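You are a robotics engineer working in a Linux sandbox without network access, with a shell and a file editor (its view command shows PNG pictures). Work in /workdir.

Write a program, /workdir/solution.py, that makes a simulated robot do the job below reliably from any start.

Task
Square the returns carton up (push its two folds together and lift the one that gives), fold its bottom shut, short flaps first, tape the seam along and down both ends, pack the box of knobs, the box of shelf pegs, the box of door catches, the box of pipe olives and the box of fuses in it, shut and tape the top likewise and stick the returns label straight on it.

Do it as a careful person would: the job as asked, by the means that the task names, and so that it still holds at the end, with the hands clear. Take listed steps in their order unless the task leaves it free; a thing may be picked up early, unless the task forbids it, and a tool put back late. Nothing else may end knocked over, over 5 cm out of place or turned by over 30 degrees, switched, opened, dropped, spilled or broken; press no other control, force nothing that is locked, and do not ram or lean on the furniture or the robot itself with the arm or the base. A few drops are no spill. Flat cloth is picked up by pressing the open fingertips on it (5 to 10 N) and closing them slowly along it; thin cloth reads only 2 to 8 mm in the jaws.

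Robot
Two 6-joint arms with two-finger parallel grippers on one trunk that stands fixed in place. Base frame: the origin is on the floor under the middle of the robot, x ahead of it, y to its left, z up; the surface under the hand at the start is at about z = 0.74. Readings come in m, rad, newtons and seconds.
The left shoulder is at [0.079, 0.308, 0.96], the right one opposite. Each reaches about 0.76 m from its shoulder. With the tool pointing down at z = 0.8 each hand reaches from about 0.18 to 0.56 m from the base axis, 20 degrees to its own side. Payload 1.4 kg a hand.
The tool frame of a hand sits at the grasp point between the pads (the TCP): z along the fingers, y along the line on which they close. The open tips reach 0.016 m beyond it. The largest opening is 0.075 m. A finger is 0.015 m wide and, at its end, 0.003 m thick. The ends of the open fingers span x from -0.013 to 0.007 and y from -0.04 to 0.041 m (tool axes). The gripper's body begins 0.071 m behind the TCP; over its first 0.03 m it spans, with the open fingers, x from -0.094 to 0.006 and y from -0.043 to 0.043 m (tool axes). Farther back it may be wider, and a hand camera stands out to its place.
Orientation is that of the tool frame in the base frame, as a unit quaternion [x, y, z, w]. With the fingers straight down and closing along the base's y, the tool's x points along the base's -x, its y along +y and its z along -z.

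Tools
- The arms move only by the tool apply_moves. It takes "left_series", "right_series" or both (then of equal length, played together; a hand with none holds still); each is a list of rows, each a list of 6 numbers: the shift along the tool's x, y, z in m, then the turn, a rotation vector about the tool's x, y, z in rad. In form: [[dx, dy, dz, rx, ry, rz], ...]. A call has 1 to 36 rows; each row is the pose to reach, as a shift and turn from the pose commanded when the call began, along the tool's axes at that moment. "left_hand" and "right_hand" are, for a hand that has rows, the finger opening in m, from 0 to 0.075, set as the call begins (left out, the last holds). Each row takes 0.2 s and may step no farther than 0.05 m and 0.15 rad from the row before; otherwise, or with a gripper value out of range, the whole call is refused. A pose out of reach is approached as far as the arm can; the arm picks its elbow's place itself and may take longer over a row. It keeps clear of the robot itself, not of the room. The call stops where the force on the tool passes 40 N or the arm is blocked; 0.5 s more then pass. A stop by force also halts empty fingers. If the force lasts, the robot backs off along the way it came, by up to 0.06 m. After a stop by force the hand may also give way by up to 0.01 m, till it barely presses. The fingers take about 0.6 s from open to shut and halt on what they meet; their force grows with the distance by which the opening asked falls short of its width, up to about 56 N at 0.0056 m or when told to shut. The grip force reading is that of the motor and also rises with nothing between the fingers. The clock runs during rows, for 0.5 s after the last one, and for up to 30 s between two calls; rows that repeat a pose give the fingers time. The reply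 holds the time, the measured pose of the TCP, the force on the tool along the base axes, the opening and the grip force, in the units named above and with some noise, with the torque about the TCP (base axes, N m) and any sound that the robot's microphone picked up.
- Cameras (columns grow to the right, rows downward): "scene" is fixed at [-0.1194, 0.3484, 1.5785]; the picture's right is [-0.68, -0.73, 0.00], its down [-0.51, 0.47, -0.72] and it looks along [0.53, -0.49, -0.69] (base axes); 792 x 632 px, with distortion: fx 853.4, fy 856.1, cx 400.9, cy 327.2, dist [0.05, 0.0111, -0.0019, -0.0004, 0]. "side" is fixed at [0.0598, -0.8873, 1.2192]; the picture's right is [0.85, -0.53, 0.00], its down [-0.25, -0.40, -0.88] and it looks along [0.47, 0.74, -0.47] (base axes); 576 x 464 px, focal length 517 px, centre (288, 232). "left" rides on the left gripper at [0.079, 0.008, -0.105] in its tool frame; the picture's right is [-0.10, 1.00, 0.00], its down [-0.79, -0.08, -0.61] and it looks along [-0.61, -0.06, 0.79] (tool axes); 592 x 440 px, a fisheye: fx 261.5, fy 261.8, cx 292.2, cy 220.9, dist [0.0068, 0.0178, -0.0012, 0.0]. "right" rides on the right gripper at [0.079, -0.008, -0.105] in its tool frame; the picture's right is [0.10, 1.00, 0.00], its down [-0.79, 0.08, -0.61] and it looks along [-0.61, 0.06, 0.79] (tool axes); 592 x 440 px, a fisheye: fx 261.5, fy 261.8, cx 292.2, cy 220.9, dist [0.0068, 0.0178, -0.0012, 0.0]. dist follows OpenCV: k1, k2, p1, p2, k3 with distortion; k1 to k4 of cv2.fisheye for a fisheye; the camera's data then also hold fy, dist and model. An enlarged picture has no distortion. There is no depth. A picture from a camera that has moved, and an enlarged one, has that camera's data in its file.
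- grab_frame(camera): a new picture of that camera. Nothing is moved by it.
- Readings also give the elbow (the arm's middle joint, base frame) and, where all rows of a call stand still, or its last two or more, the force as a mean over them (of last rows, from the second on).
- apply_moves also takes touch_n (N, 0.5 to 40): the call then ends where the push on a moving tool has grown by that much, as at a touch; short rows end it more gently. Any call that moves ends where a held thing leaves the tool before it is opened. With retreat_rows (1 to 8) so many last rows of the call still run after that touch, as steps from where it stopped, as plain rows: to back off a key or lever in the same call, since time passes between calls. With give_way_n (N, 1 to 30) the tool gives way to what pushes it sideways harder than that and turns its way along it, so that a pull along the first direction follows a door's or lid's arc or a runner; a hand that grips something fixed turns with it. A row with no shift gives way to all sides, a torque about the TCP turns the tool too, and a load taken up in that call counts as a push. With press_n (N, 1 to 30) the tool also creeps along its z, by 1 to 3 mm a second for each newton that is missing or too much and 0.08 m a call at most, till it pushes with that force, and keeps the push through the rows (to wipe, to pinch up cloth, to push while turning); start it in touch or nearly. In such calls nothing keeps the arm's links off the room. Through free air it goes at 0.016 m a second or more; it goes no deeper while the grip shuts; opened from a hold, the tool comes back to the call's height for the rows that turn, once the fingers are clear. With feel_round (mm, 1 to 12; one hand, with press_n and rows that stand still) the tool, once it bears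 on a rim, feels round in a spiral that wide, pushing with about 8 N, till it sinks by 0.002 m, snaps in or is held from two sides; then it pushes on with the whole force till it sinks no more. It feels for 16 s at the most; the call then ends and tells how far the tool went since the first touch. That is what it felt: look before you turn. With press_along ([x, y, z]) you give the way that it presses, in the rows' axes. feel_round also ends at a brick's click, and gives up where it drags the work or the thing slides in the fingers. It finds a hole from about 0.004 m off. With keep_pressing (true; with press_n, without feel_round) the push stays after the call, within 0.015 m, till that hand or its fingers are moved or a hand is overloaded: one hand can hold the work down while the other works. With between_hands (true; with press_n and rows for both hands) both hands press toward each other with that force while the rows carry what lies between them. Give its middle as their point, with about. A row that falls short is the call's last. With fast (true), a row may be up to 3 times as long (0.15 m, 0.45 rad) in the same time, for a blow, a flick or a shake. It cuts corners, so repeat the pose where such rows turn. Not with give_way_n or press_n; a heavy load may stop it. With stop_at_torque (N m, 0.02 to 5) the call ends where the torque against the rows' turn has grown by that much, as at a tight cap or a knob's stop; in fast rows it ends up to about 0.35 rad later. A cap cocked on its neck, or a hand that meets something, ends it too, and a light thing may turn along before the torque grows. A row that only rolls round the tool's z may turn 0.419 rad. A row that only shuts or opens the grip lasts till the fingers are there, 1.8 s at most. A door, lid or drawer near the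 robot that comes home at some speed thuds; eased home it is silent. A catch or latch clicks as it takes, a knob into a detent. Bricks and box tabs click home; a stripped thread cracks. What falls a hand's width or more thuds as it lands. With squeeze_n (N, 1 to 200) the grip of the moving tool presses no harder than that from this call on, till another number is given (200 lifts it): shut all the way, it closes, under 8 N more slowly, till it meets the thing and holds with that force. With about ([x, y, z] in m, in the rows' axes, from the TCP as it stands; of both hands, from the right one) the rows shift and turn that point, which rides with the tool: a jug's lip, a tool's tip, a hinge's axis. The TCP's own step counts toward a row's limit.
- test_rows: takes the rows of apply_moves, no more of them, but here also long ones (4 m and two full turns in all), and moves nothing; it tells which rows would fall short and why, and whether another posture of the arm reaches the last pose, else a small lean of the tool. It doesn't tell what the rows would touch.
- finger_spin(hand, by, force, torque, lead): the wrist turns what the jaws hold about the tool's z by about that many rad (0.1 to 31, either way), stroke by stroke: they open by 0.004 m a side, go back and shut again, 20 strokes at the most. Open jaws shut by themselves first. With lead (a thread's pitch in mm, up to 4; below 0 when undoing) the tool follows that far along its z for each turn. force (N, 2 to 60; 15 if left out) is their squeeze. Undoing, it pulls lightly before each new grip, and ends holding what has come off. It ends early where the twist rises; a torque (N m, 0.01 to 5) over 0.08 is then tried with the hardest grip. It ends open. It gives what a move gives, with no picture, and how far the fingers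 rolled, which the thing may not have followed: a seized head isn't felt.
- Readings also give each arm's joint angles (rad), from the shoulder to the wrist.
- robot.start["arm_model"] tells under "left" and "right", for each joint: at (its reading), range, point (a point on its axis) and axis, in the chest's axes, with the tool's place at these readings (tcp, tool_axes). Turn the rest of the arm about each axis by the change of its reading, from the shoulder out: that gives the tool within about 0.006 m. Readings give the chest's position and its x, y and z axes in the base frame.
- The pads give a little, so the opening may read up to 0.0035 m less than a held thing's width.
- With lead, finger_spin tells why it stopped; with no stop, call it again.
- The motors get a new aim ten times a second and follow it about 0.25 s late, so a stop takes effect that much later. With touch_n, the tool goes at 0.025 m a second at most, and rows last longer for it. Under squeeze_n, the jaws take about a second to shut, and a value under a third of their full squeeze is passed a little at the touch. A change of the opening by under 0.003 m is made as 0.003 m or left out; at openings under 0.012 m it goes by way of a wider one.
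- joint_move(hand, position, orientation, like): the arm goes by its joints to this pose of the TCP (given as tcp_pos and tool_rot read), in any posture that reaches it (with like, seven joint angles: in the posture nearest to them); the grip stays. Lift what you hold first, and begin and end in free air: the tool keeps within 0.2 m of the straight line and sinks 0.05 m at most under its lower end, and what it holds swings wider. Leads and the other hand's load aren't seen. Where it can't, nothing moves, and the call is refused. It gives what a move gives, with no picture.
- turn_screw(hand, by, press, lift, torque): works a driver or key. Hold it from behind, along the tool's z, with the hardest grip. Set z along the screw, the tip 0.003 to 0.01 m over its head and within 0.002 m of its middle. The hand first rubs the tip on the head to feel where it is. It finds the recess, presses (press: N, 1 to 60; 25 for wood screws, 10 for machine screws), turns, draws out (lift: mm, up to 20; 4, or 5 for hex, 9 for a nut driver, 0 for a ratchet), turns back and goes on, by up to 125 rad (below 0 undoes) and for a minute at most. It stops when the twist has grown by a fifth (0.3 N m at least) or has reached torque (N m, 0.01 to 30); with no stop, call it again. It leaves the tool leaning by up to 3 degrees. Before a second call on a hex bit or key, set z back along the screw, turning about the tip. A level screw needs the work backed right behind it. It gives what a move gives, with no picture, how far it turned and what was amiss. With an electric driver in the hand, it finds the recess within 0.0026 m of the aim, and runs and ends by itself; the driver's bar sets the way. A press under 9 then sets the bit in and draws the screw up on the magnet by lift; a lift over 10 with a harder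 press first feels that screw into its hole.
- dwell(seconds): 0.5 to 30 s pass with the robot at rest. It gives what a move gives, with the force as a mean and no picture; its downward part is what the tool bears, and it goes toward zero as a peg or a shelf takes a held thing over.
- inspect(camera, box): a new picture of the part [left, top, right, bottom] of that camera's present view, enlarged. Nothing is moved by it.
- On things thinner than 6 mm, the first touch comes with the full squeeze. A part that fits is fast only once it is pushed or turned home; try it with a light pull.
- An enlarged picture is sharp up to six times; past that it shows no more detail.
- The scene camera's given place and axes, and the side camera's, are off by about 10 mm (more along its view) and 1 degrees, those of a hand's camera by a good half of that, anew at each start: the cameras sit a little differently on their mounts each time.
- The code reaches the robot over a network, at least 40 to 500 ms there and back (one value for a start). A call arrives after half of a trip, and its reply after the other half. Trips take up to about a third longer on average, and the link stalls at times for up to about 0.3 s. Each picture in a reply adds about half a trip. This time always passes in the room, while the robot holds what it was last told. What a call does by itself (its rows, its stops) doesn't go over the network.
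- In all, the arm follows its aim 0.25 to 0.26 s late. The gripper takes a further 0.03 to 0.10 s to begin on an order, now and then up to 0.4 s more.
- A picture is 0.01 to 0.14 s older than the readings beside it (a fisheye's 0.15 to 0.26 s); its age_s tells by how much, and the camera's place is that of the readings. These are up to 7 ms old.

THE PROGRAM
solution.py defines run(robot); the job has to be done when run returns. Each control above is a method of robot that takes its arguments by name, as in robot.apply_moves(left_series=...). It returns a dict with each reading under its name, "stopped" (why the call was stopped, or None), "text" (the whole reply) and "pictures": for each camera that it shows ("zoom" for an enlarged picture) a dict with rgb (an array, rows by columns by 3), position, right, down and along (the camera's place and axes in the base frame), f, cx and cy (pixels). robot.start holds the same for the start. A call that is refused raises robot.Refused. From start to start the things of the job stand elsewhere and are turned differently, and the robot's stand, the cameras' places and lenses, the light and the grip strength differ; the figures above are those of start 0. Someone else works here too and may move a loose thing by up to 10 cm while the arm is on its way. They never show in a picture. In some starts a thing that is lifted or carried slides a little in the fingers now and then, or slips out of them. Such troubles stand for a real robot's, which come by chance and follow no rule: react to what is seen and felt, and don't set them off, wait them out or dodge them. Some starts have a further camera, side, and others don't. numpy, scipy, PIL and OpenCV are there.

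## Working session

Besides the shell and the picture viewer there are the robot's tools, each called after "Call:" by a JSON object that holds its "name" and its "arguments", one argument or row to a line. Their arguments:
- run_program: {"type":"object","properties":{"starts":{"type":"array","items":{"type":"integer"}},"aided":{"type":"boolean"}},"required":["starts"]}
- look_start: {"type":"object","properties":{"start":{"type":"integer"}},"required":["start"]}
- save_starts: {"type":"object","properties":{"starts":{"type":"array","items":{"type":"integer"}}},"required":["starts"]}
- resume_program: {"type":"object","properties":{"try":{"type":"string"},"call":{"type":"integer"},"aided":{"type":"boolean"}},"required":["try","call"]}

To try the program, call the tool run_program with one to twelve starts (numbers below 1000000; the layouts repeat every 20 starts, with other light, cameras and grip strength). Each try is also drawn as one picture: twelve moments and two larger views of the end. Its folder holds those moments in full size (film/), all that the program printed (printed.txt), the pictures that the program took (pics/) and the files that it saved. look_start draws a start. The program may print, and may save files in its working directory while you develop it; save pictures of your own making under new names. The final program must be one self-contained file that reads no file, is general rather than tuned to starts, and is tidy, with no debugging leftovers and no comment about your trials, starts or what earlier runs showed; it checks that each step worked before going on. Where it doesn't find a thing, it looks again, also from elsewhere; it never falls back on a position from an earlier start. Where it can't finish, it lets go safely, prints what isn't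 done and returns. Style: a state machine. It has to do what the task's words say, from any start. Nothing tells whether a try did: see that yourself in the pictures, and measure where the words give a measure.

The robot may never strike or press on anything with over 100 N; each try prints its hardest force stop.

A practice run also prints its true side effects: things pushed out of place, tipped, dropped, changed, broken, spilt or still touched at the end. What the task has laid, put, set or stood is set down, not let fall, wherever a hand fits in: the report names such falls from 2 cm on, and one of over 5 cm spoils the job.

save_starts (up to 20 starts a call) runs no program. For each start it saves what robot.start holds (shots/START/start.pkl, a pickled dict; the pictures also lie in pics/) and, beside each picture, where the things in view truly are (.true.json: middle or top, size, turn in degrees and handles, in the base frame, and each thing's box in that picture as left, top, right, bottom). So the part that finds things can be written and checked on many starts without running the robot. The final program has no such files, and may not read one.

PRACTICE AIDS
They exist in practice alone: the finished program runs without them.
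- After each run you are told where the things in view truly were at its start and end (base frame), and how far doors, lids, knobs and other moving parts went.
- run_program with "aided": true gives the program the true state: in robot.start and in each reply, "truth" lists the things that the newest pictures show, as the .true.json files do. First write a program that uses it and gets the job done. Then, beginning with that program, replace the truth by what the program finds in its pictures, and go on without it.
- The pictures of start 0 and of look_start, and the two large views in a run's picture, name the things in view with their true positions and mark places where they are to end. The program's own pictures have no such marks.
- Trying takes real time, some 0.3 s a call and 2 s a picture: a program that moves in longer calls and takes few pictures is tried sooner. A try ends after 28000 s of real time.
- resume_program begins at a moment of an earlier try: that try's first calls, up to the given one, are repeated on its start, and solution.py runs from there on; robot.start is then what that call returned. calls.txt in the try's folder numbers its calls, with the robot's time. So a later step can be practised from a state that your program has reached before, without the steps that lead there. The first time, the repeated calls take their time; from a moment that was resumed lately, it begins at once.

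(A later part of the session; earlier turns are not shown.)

```bash
cd /workdir && cat src/d_things.py src/l_label.py
```

```text
# ----------------------------------------------------------------------------
# The things of the job. Colours are ranges of brightness, hue (degrees) and strength; see class View.
# ----------------------------------------------------------------------------
class Colour:
    def __init__(self, bright, hue, strength):
        self.bright, self.hue, self.strength = bright, hue, strength

    def __call__(self, tones):
        """How well some tones fit, from 0 to 1."""
        def within(value, low, high, soft):
            return np.clip(np.minimum(value - low, high - value) / soft + 0.5, 0, 1)

        bright, red, yellow = np.moveaxis(tones, -1, 0)
        half = (self.hue[1] - self.hue[0]) / 2
        hue = wrap(deg(np.arctan2(yellow, red)) - self.hue[0] - half, 360)
        return (within(bright, *self.bright, 0.3) * within(hue, -half - 4, half + 4, 8)
                * within(np.hypot(red, yellow), *self.strength, 0.1))


class Thing:
    """Something made of blocks, with most of its colour round its heart. The parts named in round are drums."""
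    round = ()
    heart = NOWHERE
    period = math.pi

    def __init__(self, T, size, colour):
        self.T, self.size, self.colour = T, np.asarray(size), colour

    def placed(self, T):
        thing = object.__new__(type(self))
        thing.__dict__.update(self.__dict__, T=T)
        return thing

    def moved(self, by):
        return self.placed(nudged(self.T, by))

    def postures(self):
        """The thing in each of the ways that it can lie on the table."""
        return [self]

    def blocks(self):
        return [block(self.T, *self.size)]

    def bounds(self):
        """Blocks to keep clear of; the first is the part that is gripped."""
        return self.blocks()

    def seamless(self):
        """For each block, those of its faces (-x, +x, -y, +y, -z, +z) whose edges don't show."""
        return np.zeros((len(self.blocks()), 6), bool)

    def surface(self, tones):
        """How much some tones look like the thing."""
        return self.colour(tones)

    def likeness(self, inner, outer, part):
        """How much the tones on the two sides of a step in a picture look like those at the thing's edge."""
        return self.colour(inner) * (1 - self.colour(outer))


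# The tape gun's frame: origin in the roller's middle, x from the handle to the roller, y toward the roll,
# z up when it lies on its side plate.
GUN_HEIGHT, ROLLER = 0.029, 0.012
GUN_MIDDLE, HANDLE, HUB = vec(-0.14, 0.045, 0), vec(-0.233, 0.0335, 0), vec(-0.106, 0.059, 0)
RED = Colour((3.2, 5.4), (20, 44), (0.7, 3))
TAPE = Colour((3.4, 5.4), (54, 74), (0.78, 3))


class Gun(Thing):
    round = (1, 2)
    heart = HUB
    period = 2 * math.pi
    weight, middle, squeeze = 4.0, GUN_MIDDLE, 200

    def __init__(self):
        super().__init__(pose((0, 0, TABLE + GUN_HEIGHT)), (0.31, 0.02, 0.058), RED)

    def blocks(self):
        return [block(self.T @ pose(HANDLE), 0.124, 0.019, 0.028),
                block(self.T @ pose(HUB), 0.073, 0.073, 0.05), block(self.T @ pose(HUB), 0.1075, 0.1075, 0.048)]

    def bounds(self):
        return [block(self.T @ pose(HANDLE), 0.124, 0.02, 0.03), block(self.T @ pose((-0.072, 0.05, 0)), 0.168, 0.124, 0.058)]

    def balls(self):
        return np.array([(0, 0, z, 0.013) for z in (-0.016, 0.016)] + [(-0.035, 0.015, 0, 0.026)]
                        + [(*(HUB + 0.027 * heading(a)), 0.031) for a in np.arange(6) * math.pi / 3]
                        + [(x, HANDLE[1], 0, 0.018) for x in (-0.18, -0.215, -0.25, -0.282)])

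    def likeness(self, inner, outer, part):
        return np.where(part == 2, TAPE(inner), RED(inner) * (1 - RED(outer)))


class HeldGun(Gun):
    """The gun in the fingers. It is moved along its own axes, and turned about the grip."""

    def __init__(self, tool, grip):
        super().__init__()
        self.T, self.pivot = tool @ inv(grip), pose(origin(grip))

    def moved(self, by):
        return self.placed(self.T @ nudged(self.pivot, by) @ inv(self.pivot))


# The carton's frame: origin in the middle between its walls, x along the long walls, z along the tube.
# Sides 0 to 3 face +x, +y, -x and -y. Ends are 1 (toward +z) and -1. A flap's angle is 0 when it
# stands straight and a right angle when it is shut.
LENGTH, WIDTH, BOARD = 0.24, 0.17, 0.0036
HINGE = (0.047, 0.0505)
FLAP, SLIT = 0.0862, 0.003
SHORT, LONG = (0, 2), (1, 3)
SHUT, FLAT = math.pi / 2, rad(2)
LID = HINGE[1] + BOARD / 2
CARTON_WEIGHT = 1.1
KRAFT = Colour((3.0, 5.5), (50, 74), (0.3, 1.0))


class Carton(Thing):
    def __init__(self, T, corner=SHUT, flaps=None):
        super().__init__(T, (LENGTH, WIDTH, 2 * LID), KRAFT)
        self.corner = corner
        self.flaps = flaps or {(end, side): 0.0 for end in (1, -1) for side in range(4)}

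    def folded(self, sides, angle):
        return Carton(self.T, self.corner, {**self.flaps, **{(1, side): angle for side in sides}})

    def moved(self, by):
        """The carton shifted and turned by six numbers, then sheared by one and its flaps folded by eight."""
        flaps = {key: angle + more for (key, angle), more in zip(self.flaps.items(), by[7:])}
        return Carton(nudged(self.T, by), self.corner + by[6], flaps)

    def upended(self):
        """The same carton, counted from its other end."""
        flaps = {(end, side): self.flaps[-end, -side % 4] for end, side in self.flaps}
        return Carton(self.T @ np.diag([1.0, -1, -1, 1]), math.pi - self.corner, flaps)

    def wall(self, side):
        """A wall's pose: origin in its middle, x along it, y inward, z along the tube."""
        c, s = math.cos(self.corner), math.sin(self.corner)
        ax, ay, mx, my = ((c, s, LENGTH, 0), (-1, 0, c * WIDTH, s * WIDTH))[side % 2]
        k = 1 if side < 2 else -1
        return self.T @ [[k * ax, -k * ay, 0, k * (mx + ay * BOARD) / 2], [k * ay, k * ax, 0, k * (my - ax * BOARD) / 2],
                         [0, 0, 1, 0], [0, 0, 0, 1]]

    def hinge(self, side, end=1):
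        return self.wall(side) @ [[end, 0, 0, 0], [0, 1, 0, 0], [0, 0, end, end * HINGE[side % 2]], [0, 0, 0, 1]]

    def flap(self, side, angle):
        """A flap's pose: origin in the middle of its hinge, x along that, y out of its inner face, z to its edge."""
        return self.hinge(side) @ pose(R=rot(-X, angle))

    def blocks(self):
        """Each side's wall and its two flaps."""
        out = []
        for side in range(4):
            span = (WIDTH, LENGTH)[side % 2]
            out.append((self.wall(side), np.array([span / 2, BOARD / 2, HINGE[side % 2]])))
            for end in (1, -1):
                c, s = math.cos(self.flaps[end, side]), math.sin(self.flaps[end, side])
                T = self.hinge(side, end) @ [[1, 0, 0, 0], [0, c, s, s * FLAP / 2], [0, -s, c, c * FLAP / 2], [0, 0, 0, 1]]
                out.append((T, np.array([span / 2 - SLIT, BOARD / 2, FLAP / 2])))
        return out

    def seamless(self):
        out = np.zeros((12, 6), bool)
        out[::3, 4:] = True
        for side in range(4):
            bend = self.corner if side % 2 == 0 else math.pi - self.corner
            out[3 * side, :2] = bend < 0.4, math.pi - bend < 0.4
            for i, end in ((1, 1), (2, -1)):
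                out[3 * side + i, 4] = abs(self.flaps[end, side]) < 0.4
                if min(self.flaps[end, long] for long in LONG) > rad(70):
                    out[3 * side + i, 5 if side in LONG else slice(None)] = True
        return out

    def likeness(self, inner, outer, part):
        return 0.1 + 0.9 * KRAFT(inner)

    def grounded(self):
        """The carton raised or lowered till it rests on the table."""
        return self.placed(raised(self.T, TABLE - corners(self.blocks())[:, 2].min()))


def flat_carton(x, y, yaw):
    return Carton(lying(x, y, 0, yaw) @ pose(R=rot(X, SHUT)), FLAT).grounded()


BOXES = {"knobs": ((0.085, 0.045, 0.036), Colour((3, 5.4), (-75, -20), (0.22, 3))),
         "shelf pegs": ((0.07, 0.045, 0.03), Colour((3, 5.4), (120, 190), (0.24, 3))),
         "door catches": ((0.09, 0.04, 0.034), Colour((3.3, 5.4), (46, 64), (0.9, 3))),
         "pipe olives": ((0.06, 0.042, 0.032), Colour((3, 5.4), (220, 255), (0.3, 3))),
         "fuses": ((0.065, 0.04, 0.028), Colour((3.3, 5.4), (75, 92), (0.9, 3)))}
PRINT = Colour((3.9, 6), (-200, 200), (-1, 0.27))
WHITE = Colour((4.7, 6), (-200, 200), (-1, 0.25))
WOOD = Colour((4.2, 5.6), (54, 80), (0.28, 0.85))


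class Box(Thing):
    """One of the small boxes: coloured, with white print."""
    weight, middle, squeeze = 1.0, NOWHERE, 15

    def __init__(self, name, order=(0, 1, 2)):
        size, colour = np.take(BOXES[name][0], order), BOXES[name][1]
        super().__init__(pose((0, 0, TABLE + size[2] / 2)), size, colour)
        self.name, self.faded = name, Colour(colour.bright, colour.hue, (0.8 * colour.strength[0], 3))

    def postures(self):
        """Flat, on a side, and on end."""
        return [Box(self.name, order) for order in ((0, 1, 2), (0, 2, 1), (1, 2, 0))]

    def balls(self):
        return np.array([(k * (self.size[0] / 2 - 0.017), 0, 0, 0.024) for k in (-1, 0, 1)])

    def surface(self, tones):
        return np.maximum(self.colour(tones), 0.6 * PRINT(tones))

    def likeness(self, inner, outer, part):
        return np.maximum(self.faded(inner), 0.7 * PRINT(inner)) * (1 - self.colour(outer)) * (1 - 0.7 * PRINT(outer))


class Label(Thing):
    """The label on its feeder. Its x runs from the end that stands out to the end that sticks."""

    def __init__(self):
        super().__init__(pose((0, 0, TABLE + 0.075)), (0.114, 0.076, 0.0004), WHITE)

    def bounds(self):
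        return [self.blocks()[0], block(self.T @ pose((0.026, 0, -0.038)), 0.106, 0.12, 0.074)]


LABEL_BITE = vec(-0.04, 0, 0)


class HeldLabel(Label):
    """The label in the fingers, as three leaves that droop one after the other."""

    def __init__(self, T, bends=rad([8, 5])):
        super().__init__()
        self.T, self.bends = T, bends

    def moved(self, by):
        return HeldLabel(nudged(self.T @ pose(LABEL_BITE), by) @ pose(-LABEL_BITE), self.bends + by[6:])

    def blocks(self):
        third = self.size[0] / 3
        leaves = [self.T @ pose(-third * X)]
        for bend in self.bends:
            leaves.append(leaves[-1] @ pose(third / 2 * X, rot(Y, bend)) @ pose(third / 2 * X))
        return [block(T, third, *self.size[1:]) for T in leaves]

    def seamless(self):
        out = np.zeros((3, 6), bool)
        out[1:, 0] = out[:2, 1] = True
        return out

    def flattened(self):
        """Its pose, if it is lowered onto something level with the fingers where they are."""
        R = rot(Z, yaw_of(axis(self.T, 1)) - math.pi / 2)
        return pose(at(self.T, LABEL_BITE), R) @ pose(-LABEL_BITE)


# ----------------------------------------------------------------------------
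# The label. The left hand carries it by its free end, the right fingertip presses it on.
# ----------------------------------------------------------------------------
LABEL_BITE = vec(-0.04, 0, 0)


def label_grip(pitch, skew, face, droop=0.0):
    """The tool in the label's frame with the jaws above and below its free end, the whole tipped by droop."""
    R = rot(Y, droop) @ rot(Z, skew) @ axes(vec(np.cos(pitch), 0, -np.sin(pitch)), y=times(face, Z))
    return tip_at(LABEL_BITE, R)


class Labelling(Taping):
    def label_place(self, side):
        return self.carton.T @ pose(vec(0, 0.044 * side, LID + 0.001))

    def plan_label(self):
        """The left hand's grip on the label, the long flap that it goes on, and the right hand's tool axes."""
        pitch, skew, face, side = choices(rad([12, 16, 20, 25]), rad(np.arange(-30, 31, 10)), (1, -1), (1, -1))
        taking = self.things[LABEL].T @ label_grip(pitch, skew, face)
        laying = raised(self.label_place(side) @ label_grip(pitch, skew, face, rad([-5, 15])), vec(0.08, 0.006))
        room = np.minimum(self.rate("left", chained(backed(taking, 0.045), taking, raised(taking, 0.1)), 0.03, [LABEL],
                                    touched=self.room[LABEL][1:]),
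                          self.rate("left", chained(laying, backed(laying[:, 1:], 0.05)), 0.012, ["carton"], touched=self.carton.blocks()))
        cost = 0.01 * np.abs(pitch - rad(15)) + 0.012 * np.abs(skew)
        k = best(np.where(room > -0.002, np.minimum(room, 0.008) - cost[:, 0] + 0.1, -1), "carry the label")
        yaw, lean, roll = choices(rad(np.arange(-60, 140, 20)), rad(np.arange(10, 51, 10)), rad(np.arange(-180, 180, 30)))
        dabs = tip_at(at(self.label_place(side[k, 0]), vec((0.036, 0.036, -0.04), 0, (0, 0.04, 0))), aimed(yaw, lean, roll))
        room = np.minimum(*(self.rate("right", poses, 0, ["carton"], touched=self.carton.blocks(), other=other) for poses, other in (
            (dabs[:, :2], self.swept("left", laying[k, 1:], 0.012)), (dabs[:, 2:], None))))
        i = best(np.minimum(room, 0.012) - 0.006 * lean[:, 0] + 0.008, "press the label on")
        note("  label", deg(pitch[k]), deg(skew[k]), face[k], side[k], deg(yaw[i]), deg(lean[i]), deg(roll[i]))  # DEV
        return (pitch[k, 0], skew[k, 0], face[k, 0]), side[k, 0], dabs[i, 0, :3, :3]

    def peel_label(self, style):
        def taking():
            return self.things[LABEL].T @ label_grip(*style)

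        self.approach("left", chained(backed(taking(), 0.05), taking()), 0.03, margin=0.015)
        if not self.confirm(LABEL, "left"):
            raise Moved("the label's feeder has moved")
        label, T = self.things[LABEL], taking()
        self.move({"left": shifted(T, -0.03 * axis(label.T, 0))})
        self.settle("left")
        self.move({"left": T}, speed=0.05)
        self.settle("left")
        self.grip({"left": 0}, squeeze_n=30)
        self.move({"left": shifted(T, along(label.T, vec((-0.005, -0.015, -0.03, -0.04), 0, (0.02, 0.045, 0.08, 0.12))))}, speed=0.05)
        self.room[LABEL] = self.room[LABEL][1:]
        self.arms["left"].take(0.0, NOWHERE, np.array([(*at(inv(label_grip(*style)), (x, 0, -0.015)), 0.04) for x in (-0.01, 0.03)]))
        self.label_in_hand = style

    def dab(self, R, place, x):
        """Presses the right fingertip on the label at some places along it, without wiping."""
        for T in tip_at(at(place, vec(x, 0, 0)), R):
            self.move({"right": Path(chained(raised(T, 0.015), T, T, T, raised(T, 0.015)), times(vec(0, 0, 6, 0, 0), -Z))}, speed=0.07)

    def label(self):
        self.watch()
        style, side, R = self.plan_label()
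        self.peel_label(style)

        def laying(height, droop):
            return raised(self.label_place(side) @ label_grip(*style, rad(droop)), height)

        self.approach("left", chained(laying(0.08, -5), laying(0.006, 15)), margin=0.015)
        self.eyes.loosen(carton_doubt(0.003, 0.015))
        self.watch()
        place = self.label_place(side)
        self.move({"left": laying(0.06, -5)})
        self.settle("left", within=0.001)
        self.move({"left": laying(vec(0.04, 0.022, 0.006), vec(-5, 3, 15))}, speed=0.04)
        self.arms["left"].let_go()
        far = tip_at(at(place, (0.036, 0, 0)), R)
        self.travel({"right": raised(far, 0.04)}, {"right": 0}, margin=0.012)
        self.move({"right": Path(chained(far, far), times(vec(0, 6), -Z))}, speed=0.06)
        self.grip({"left": 0.012})
        self.label_in_hand = None
        away = -axis(place, 0)
        self.move({"left": shifted(laying(0.012, 10), 0.045 * away)}, speed=0.03)
        self.move({"left": shifted(laying(0.08, 5), 0.08 * away), "right": chained(far, raised(far, 0.015))})
        self.approach("right", raised(tip_at(at(place, vec((0, -0.04), 0, 0)), R), 0.015), margin=0.01)
        self.dab(R, place, (0, -0.04))
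        self.move({"right": raised(self.arms["right"].goal, 0.05)})
        self.stand_back()
        self.check_label(side)

    def check_label(self, side):
        self.eyes.loosen(carton_doubt(0.004, 0.03))
        self.watch()
        fit = self.eyes.refine(Label().placed(self.label_place(side)), self.views_seen, doubt(0.01, 0.15), starts=(40, 4, 1))
        self.show("label", self.views_seen, fit)  # DEV
        off = inv(self.label_place(side)) @ fit.thing.T
        note("  label off", origin(off).round(3), deg(yaw_of(axis(off, 0))).round(1))  # DEV
        if fit.share < 0.4:
            raise Trouble("the label isn't seen on the carton")
        if abs(yaw_of(axis(off, 0))) > rad(10):
            print("The label lies askew.")
```

```bash
cd /workdir && cat src/f_eyes.py src/z_dev.py; cat mk.sh tmp/dev_a.py allmock.sh
```

```text
# ----------------------------------------------------------------------------
# Knowing where things are. One Kalman filter holds the errors of both arms and of the fixed cameras,
# and the carton, which is what they are measured by.
# ----------------------------------------------------------------------------
SPAN = {"left": slice(0, 19), "right": slice(19, 38), "scene": slice(38, 44), "side": slice(44, 50)}
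CARTON = slice(50, 65)
ARM_USUAL = np.append(np.zeros(17), (0.08, 0.15))
ARM_DOUBT = np.concatenate([[0.01] * 3, [0.015] * 2, rad([1, 1, 1, 4, 2, 4]), [0.006] * 3, [0.01] * 3, [0.035, 0.06]])
CAMERA_DOUBT = vec(0.012, 0.012, 0.012, 0.015, 0.015, 0.015)
HAND_PLAY = vec(0.0015, 0.0015, 0.0015, 0.004, 0.004, 0.004)


def doubt(shift, turn, height=0.001, tilt=0.004):
    """How far off a pose may be."""
    return vec(shift, shift, height, tilt, tilt, turn)


def carton_doubt(shift, turn, shear=0.02, flaps=None, **more):
    """How far off the carton may be; flaps tells it for some of those at its upper end."""
    return np.concatenate([doubt(shift, turn, **more), [shear], [(flaps or {}).get(side, 0.03) for side in range(4)], [0.02] * 4])


def nudge_between(A, B):
    return np.concatenate([origin(B) - origin(A), rotvec(B[..., :3, :3] @ np.swapaxes(A[..., :3, :3], -1, -2))], -1)


def ground(x_range, y_range, z, step):
    """A level grid of points."""
    xs, ys = (np.arange(low, high + 1e-6, step) for low, high in (x_range, y_range))
    return vec(xs[:, None], ys, z)


def mosaic(views, P, colour, blocks=()):
    """How much of a colour the views see at each of some points, and how many views see it."""
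    total, count = np.zeros((2, *P.shape[:-1]))
    for view in views:
        tones, seen = view.sample(P, blocks)
        total, count = total + colour(tones) * seen, count + seen
    return total / (count + 0.2), count


class Eyes:
    def __init__(self, motion):
        self.motion, self.arms = motion, motion.arms
        self.errors = np.concatenate([ARM_USUAL, ARM_USUAL, np.zeros(12)])
        self.correct_arms()
        self.cov = np.diag(np.concatenate([ARM_DOUBT, ARM_DOUBT, CAMERA_DOUBT, CAMERA_DOUBT, np.zeros(15)]) ** 2)
        self.carton = None
        pictures = motion.robot.start["pictures"]
        self.fixed = {name: self.view(pictures[name], name) for name in ("scene", "side") if name in pictures}
        if self.fixed.get("side") and getattr(motion.robot, "no_side", False): del self.fixed["side"]  # DEV

    def take(self, camera, P=None):
        """A new view; with some points, an enlarged one that holds them."""
        if P is None:
            reply = self.motion.robot.grab_frame(camera=camera)
        else:
            whole = self.aligned(self.fixed[camera])
            uv = whole.project(P)
            middle = np.clip((uv.min(0) + uv.max(0)) / 2, 0, whole.size)
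            half = whole.size * np.clip((np.ptp(uv, axis=0) / whole.size).max() / 2 + 0.06, 0.1, 0.5)
            middle = np.clip(middle, half, whole.size - half)
            reply = self.motion.robot.inspect(camera=camera, box=[int(v) for v in (*middle - half, *middle + half)])
        self.truth = {t["name"]: t for t in reply.get("truth", [])}  # DEV
        return self.view(next(iter(reply["pictures"].values())), camera)

    def view(self, picture, camera):
        view = View(picture, camera)
        view.arms = {hand: (arm.joints, arm.width, arm.held) for hand, arm in self.arms.items()}
        if camera in HANDS:
            view.mounted = inv(self.arms[camera].reported) @ view.given
        view.call = self.motion.calls()  # DEV
        return self.aligned(view)

    @staticmethod
    def camera(view, errors):
        if view.camera in HANDS:
            return Linkage(view.camera, errors).camera(view.arms[view.camera][0], view.mounted)
        return nudged(view.given, errors)

    def aligned(self, view):
        """The view with its camera, and the robot in it, where they are now thought to have been."""
        view.T = self.camera(view, self.errors[SPAN[view.camera]])
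        balls = {hand: np.column_stack(self.arms[hand].linkage.balls(*state)) for hand, state in view.arms.items()}
        view.screen = np.vstack([np.delete(b, CAMERA, 0) if hand == view.camera else b for hand, b in balls.items()])
        return view

    def expect(self, carton, sigma):
        """Says where the carton should be now, and how far off that may be."""
        self.carton = carton
        self.cov[CARTON], self.cov[:, CARTON] = 0, 0
        self.cov[CARTON, CARTON] = np.diag(sigma ** 2)
        self.motion.room["carton"] = carton.blocks()

    def loosen(self, sigma):
        self.cov[CARTON, CARTON] += np.diag(sigma ** 2)

    def fit(self, views, others=(), **options):
        """The carton fitted to some views, without yet being believed."""
        M = np.zeros((6 * len(views) + 15, len(self.cov)))
        M[-15:, CARTON] = np.eye(15)
        play = np.zeros(len(M))
        for i, view in enumerate(map(self.aligned, views)):
            errors = self.errors[SPAN[view.camera]]
            moved = np.array([self.camera(view, errors + 1e-5 * e) for e in np.eye(len(errors))])
            M[6 * i:6 * i + 6, SPAN[view.camera]] = nudge_between(view.T, moved).T / 1e-5
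            play[6 * i:6 * i + 6] = HAND_PLAY * (1 if view.camera in HANDS else 0.15)
        cov = M @ self.cov @ M.T + np.diag(play ** 2 + 1e-11)
        fit = Fit(views, self.carton, cov, others, **options)
        fit.M, fit.cov = M, cov
        return fit

    def believe(self, fit):
        spread = self.cov @ fit.M.T
        self.errors = self.errors + (spread @ np.linalg.solve(fit.cov, fit.change))[:CARTON.start]
        told = np.linalg.solve(np.eye(len(fit.cov)) + fit.information @ fit.cov, fit.information)
        self.cov -= spread @ (told + told.T) @ spread.T / 2
        self.carton = fit.thing
        self.motion.room["carton"] = self.carton.blocks()
        self.correct_arms()

    def correct_arms(self):
        for hand, arm in self.arms.items():
            arm.linkage = Linkage(hand, self.errors[SPAN[hand]])

    def pin(self):
        """Lets the carton's present place and heading define the frame that everything is counted in."""
        known = CARTON.start + np.array([0, 1, 5])
        self.cov -= self.cov[:, known] @ np.linalg.solve(self.cov[np.ix_(known, known)], self.cov[known])

    def gains(self, hand, Q):
        """How much a look from each of some postures would tell of an arm's errors."""
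        errors = self.errors[SPAN[hand]]
        moved = np.array([Linkage(hand, errors + 1e-5 * e).camera(Q) for e in np.eye(len(errors))])
        M = np.moveaxis(nudge_between(Linkage(hand, errors).camera(Q), moved) / 1e-5 / (2 * HAND_PLAY), 0, -1)
        return np.linalg.slogdet(np.eye(6) + M @ self.cov[SPAN[hand], SPAN[hand]] @ np.swapaxes(M, 1, 2))[1]

    def refine(self, thing, views, sigma, others=(), **options):
        """A thing other than the carton, fitted to the views that show it best."""
        P = corners(thing.blocks())
        worth = [view.sample(P, others)[1].mean() ** 2 * math.sqrt(view.f[0]) / norm(origin(view.T) - P.mean(0)) for view in views]
        views = [views[i] for i in np.argsort(worth)[::-1][:3]]
        play = [HAND_PLAY * (0.4 if view.camera in HANDS else 1) for view in views]
        return Fit(views, thing, np.diag(np.concatenate([*play, sigma]) ** 2), others, **options)

    def candidates(self, thing, views, x_range, y_range, others):
        """Fits of a thing where its colour shows within some bounds, at its height and turned any way."""
        step, z = 0.005, origin(thing.T)[2]
        P = ground(x_range, y_range, z, step)
        shown = mosaic(views, P, thing.colour, others)[0]
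        blobs = ndimage.gaussian_filter(shown, 0.018 / step) - ndimage.gaussian_filter(shown, 0.06 / step)
        peaks = np.flatnonzero((blobs == ndimage.maximum_filter(blobs, 13)) & (blobs > max(0.01, 0.3 * blobs.max())))
        centred = thing.placed(pose(-thing.heart))
        body = np.concatenate([at(T, np.hstack(choices(*[np.linspace(-0.9, 0.9, 6)] * 2, [0])) * half)
                               for T, half in centred.blocks()[:2]])
        line = np.arange(-8, 9) * step
        dx, dy, yaw = choices(line, line, np.arange(0, thing.period, rad(10)))
        cells = np.moveaxis(at(lying(dx, dy, 0, yaw), body)[..., :2] / step + 50, -1, 0)
        fits = []
        for x, y, _ in P.reshape(-1, 3)[peaks[np.argsort(-blobs.flat[peaks])[:3]]]:
            patch = np.array([ground((x - 0.25, x + 0.25), (y - 0.25, y + 0.25), z + k * thing.size[2], step) for k in (-0.4, 0.4)])
            cover = ndimage.map_coordinates(mosaic(views, patch, thing.surface, others)[0].mean(0), cells, order=1).mean(1)
            for _ in range(4):
                k = int(np.argmax(cover))
                guess = thing.placed(lying(x + dx[k, 0], y + dy[k, 0], z, yaw[k, 0]) @ centred.T)
                fits.append(self.refine(guess, views, doubt(0.006, 0.12), others, starts=(16, 4)))
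                cover[((np.hypot(dx - dx[k], dy - dy[k]) < 0.016) & (np.abs(wrap(yaw - yaw[k], thing.period)) < 0.4))[:, 0]] = 0
            if max(fit.share for fit in fits) > 0.65:
                break
        return fits

    def locate(self, postures, views, x_range, y_range, others, least=0.4):
        """A thing found in one of its postures, with at least some share of its outline seen; or None."""
        best, score = None, 0
        for thing in postures:
            fits = self.candidates(thing, views, x_range, y_range, others)
            if fits:
                fit = max(fits, key=lambda fit: (fit.share - 0.2) * math.sqrt(fit.count))
                fit = self.refine(fit.thing, views, doubt(0.003, 0.06), others, starts=(16, 1))
                if fit.count >= 12 and fit.share > max(least, score):
                    best, score = thing.placed(level(fit.thing.T, origin(thing.T)[2])), fit.share + 0.05
                    self.last = fit  # DEV
            if score > 0.88:
                break
        if not best: self.last = None  # DEV
        return best


# ---- development only -------------------------------------------------------
np.set_printoptions(suppress=True, linewidth=200)
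def dev_start():
    m = re.search(r"start(\d+)", os.getcwd()); return int(m.group(1)) if m else -1
def plain(o):
    if isinstance(o, enum.Enum): return ("@enum", o.name)
    if isinstance(o, dict): return ("@dict", [(plain(k), plain(v)) for k, v in o.items()])
    if isinstance(o, (list, tuple)): return ("@list" if isinstance(o, list) else "@tuple", [plain(v) for v in o])
    if globals().get(type(o).__name__) is type(o) and type(o).__name__ != "Rotation":
        return ("@obj", type(o).__name__, {k: plain(v) for k, v in o.__dict__.items() if k not in ("robot", "motion", "tone", "rgb", "views_seen", "reply", "last", "truth") and not (k == "arms" and isinstance(o, Eyes))})
    return o
def unplain(o):
    if not isinstance(o, tuple): return o
    if o[0] == "@enum": return State[o[1]]
    if o[0] == "@dict": return {unplain(k): unplain(v) for k, v in o[1]}
    if o[0] == "@obj":
        x = object.__new__(globals()[o[1]]); x.__dict__.update({k: unplain(v) for k, v in o[2].items()}); return x
    return (list if o[0] == "@list" else tuple)(unplain(v) for v in o[1])
def dev_truth(self):
    T = getattr(self.eyes, "truth", {})
    c = T.get("returns carton")
    if not c: return ""
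    return f" TRUE {c['centre']} yaw {c['yaw']} tilt {c['tilt']} " + " ".join("".join(w[0] for w in n.split()[2:]) + f"={t['now']:.0f}" for n, t in T.items() if "now" in t and "carton" in n and abs(t["now"]) > 3)
def show(self, label, views, fit):
    if fit is None: return note(f"  see {label}: nothing")
    t = fit.thing
    s = f"  see {label} [{self.calls()}] {'+'.join(v.camera[:2] for v in views)} share {fit.share:.2f} n {fit.count} " + "/".join(f"{(m > 0.3).mean():.2f}" if len(m) else "-" for m in fit.met)
    if isinstance(t, Carton):
        s += f" p {origin(t.T).round(3)} wall {origin(t.wall(3)).round(3)} yaw {deg(yaw_of(axis(t.T, 0))):.1f} up {axis(t.T, 2)[2]:.2f} corner {deg(t.corner):.0f} flaps {[round(deg(t.flaps[1, k])) for k in range(4)]}" + ("" if label in ("learn", "flat") else dev_truth(self))
    else:
        s += f" p {at(t.T, GUN_MIDDLE if isinstance(t, Gun) else NOWHERE).round(3)} yaw {deg(yaw_of(axis(t.T, 0))):.1f}"
        for n, k in getattr(self.eyes, "truth", {}).items():
            if n.split()[-1] in label.split() and "carton" not in n: s += f" TRUE {k.get('centre')} {k.get('yaw')} {k.get('tilt')}"
    note(s)
    os.makedirs("see", exist_ok=True)
    name = f"see/{self.calls():04d}_{len(os.listdir('see')):03d}_{label.split(' shown')[0].replace(' ', '_')}"
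    shown = [v for v in views if True][-4:] if len(views) != len(fit.cameras) else views
    ims = []
    for v in views[:16]:
        match = [T for T in fit.cameras if gap(T, v.T)[0] < 0.06 and gap(T, v.T)[1] < 0.25]
        if not match: continue
        T0, v.T = v.T, min(match, key=lambda T: gap(T, v.T)[0] + gap(T, v.T)[1])
        im = v.rgb.copy(); O = Outline(v, t, self.screens("carton") if isinstance(t, Carton) else (), spacing=6)
        for p, k in zip(O.uv, O.met()): cv2.circle(im, tuple((p * 16).astype(int)), 18, (0, 255, 0) if k > 0.3 else (255, 0, 255), -1, cv2.LINE_AA, 4)
        v.T = T0
        ims.append(cv2.resize(im, (528, 420), interpolation=cv2.INTER_AREA))
    if ims: cv2.imwrite(name + ".jpg", np.hstack(ims[:4])[:, :, ::-1])
    if len(views) <= 4:
        with open(name + ".pkl", "wb") as f:
            pickle.dump({"job": plain(self), "views": plain(views), "fit": plain(t), "images": [cv2.imencode(".jpg", v.rgb, [cv2.IMWRITE_JPEG_QUALITY, 97, cv2.IMWRITE_JPEG_SAMPLING_FACTOR, cv2.IMWRITE_JPEG_SAMPLING_FACTOR_444])[1] for v in views]}, f)
def checkpoint(self):
    t = getattr(self, "reply", self.robot.start)["time_s"]
    note(f"=== {self.state.name} call {self.calls()} t={t:.1f} real {time.time() - T_REAL:.0f}")
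    with open(f"cp_{self.calls():04d}_{self.state.name}.pkl", "wb") as f: pickle.dump({"t": t, "call": self.calls(), "job": plain(self)}, f)
    return self.state.name in STOP
Job.show, Job.checkpoint = show, checkpoint
T_REAL = time.time()
def revive(data, robot):
    job = unplain(data); job.robot = robot; job.eyes.motion, job.eyes.arms = job, job.arms
    return job
def run(robot):
    import traceback
    robot.no_side = dev_start() // 20 % 2 == 1 and NO_SIDE
    job = None
    if robot.start["time_s"] > 0:
        found = []
        for f in glob.glob(f"/workdir/runs/{RESUME}*_start{dev_start()}/cp_*.pkl"):
            call = int(os.path.basename(f).split("_")[1])
            try: t = [float(l.split()[1]) for l in open(os.path.dirname(f) + "/calls.txt") if l.split()[0] == str(call)]
            except OSError: continue
            if t and abs(t[0] - robot.start["time_s"]) < 2.5: found.append(f)
        f = max(found); d = pickle.load(open(f, "rb"))
        job = revive(d["job"], robot); job.base = d["call"]; job.tries = dict.fromkeys(State, 0); note("resumed", f)
    else: job = Job(robot)
    try: (EXPERIMENT or Job.run)(job)
    except Exception: note("!!! CRASH", traceback.format_exc()); raise
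STOP, NO_SIDE, EXPERIMENT, RESUME = (), True, None, ""
#!/bin/bash
# mk.sh ['python lines to append']  -> solution.py = library + dev helpers + settings
cd /workdir; cat src/*.py > solution.py; printf '%s\n' "$@" >> solution.py; python3 -m py_compile solution.py
TRIES=2
_ct=Job.check_tape
Job.check_tape=lambda self:(_ct(self),True)[1]
#!/bin/bash
cd /workdir; export OMP_NUM_THREADS=1 OPENBLAS_NUM_THREADS=1
(python3 mock.py $(seq 0 9) > tmp/s_a.txt 2>&1 & python3 mock.py $(seq 10 19) > tmp/s_b.txt 2>&1; wait); cat tmp/s_a.txt tmp/s_b.txt | grep -v "^Not done" | cut -c1-200
```

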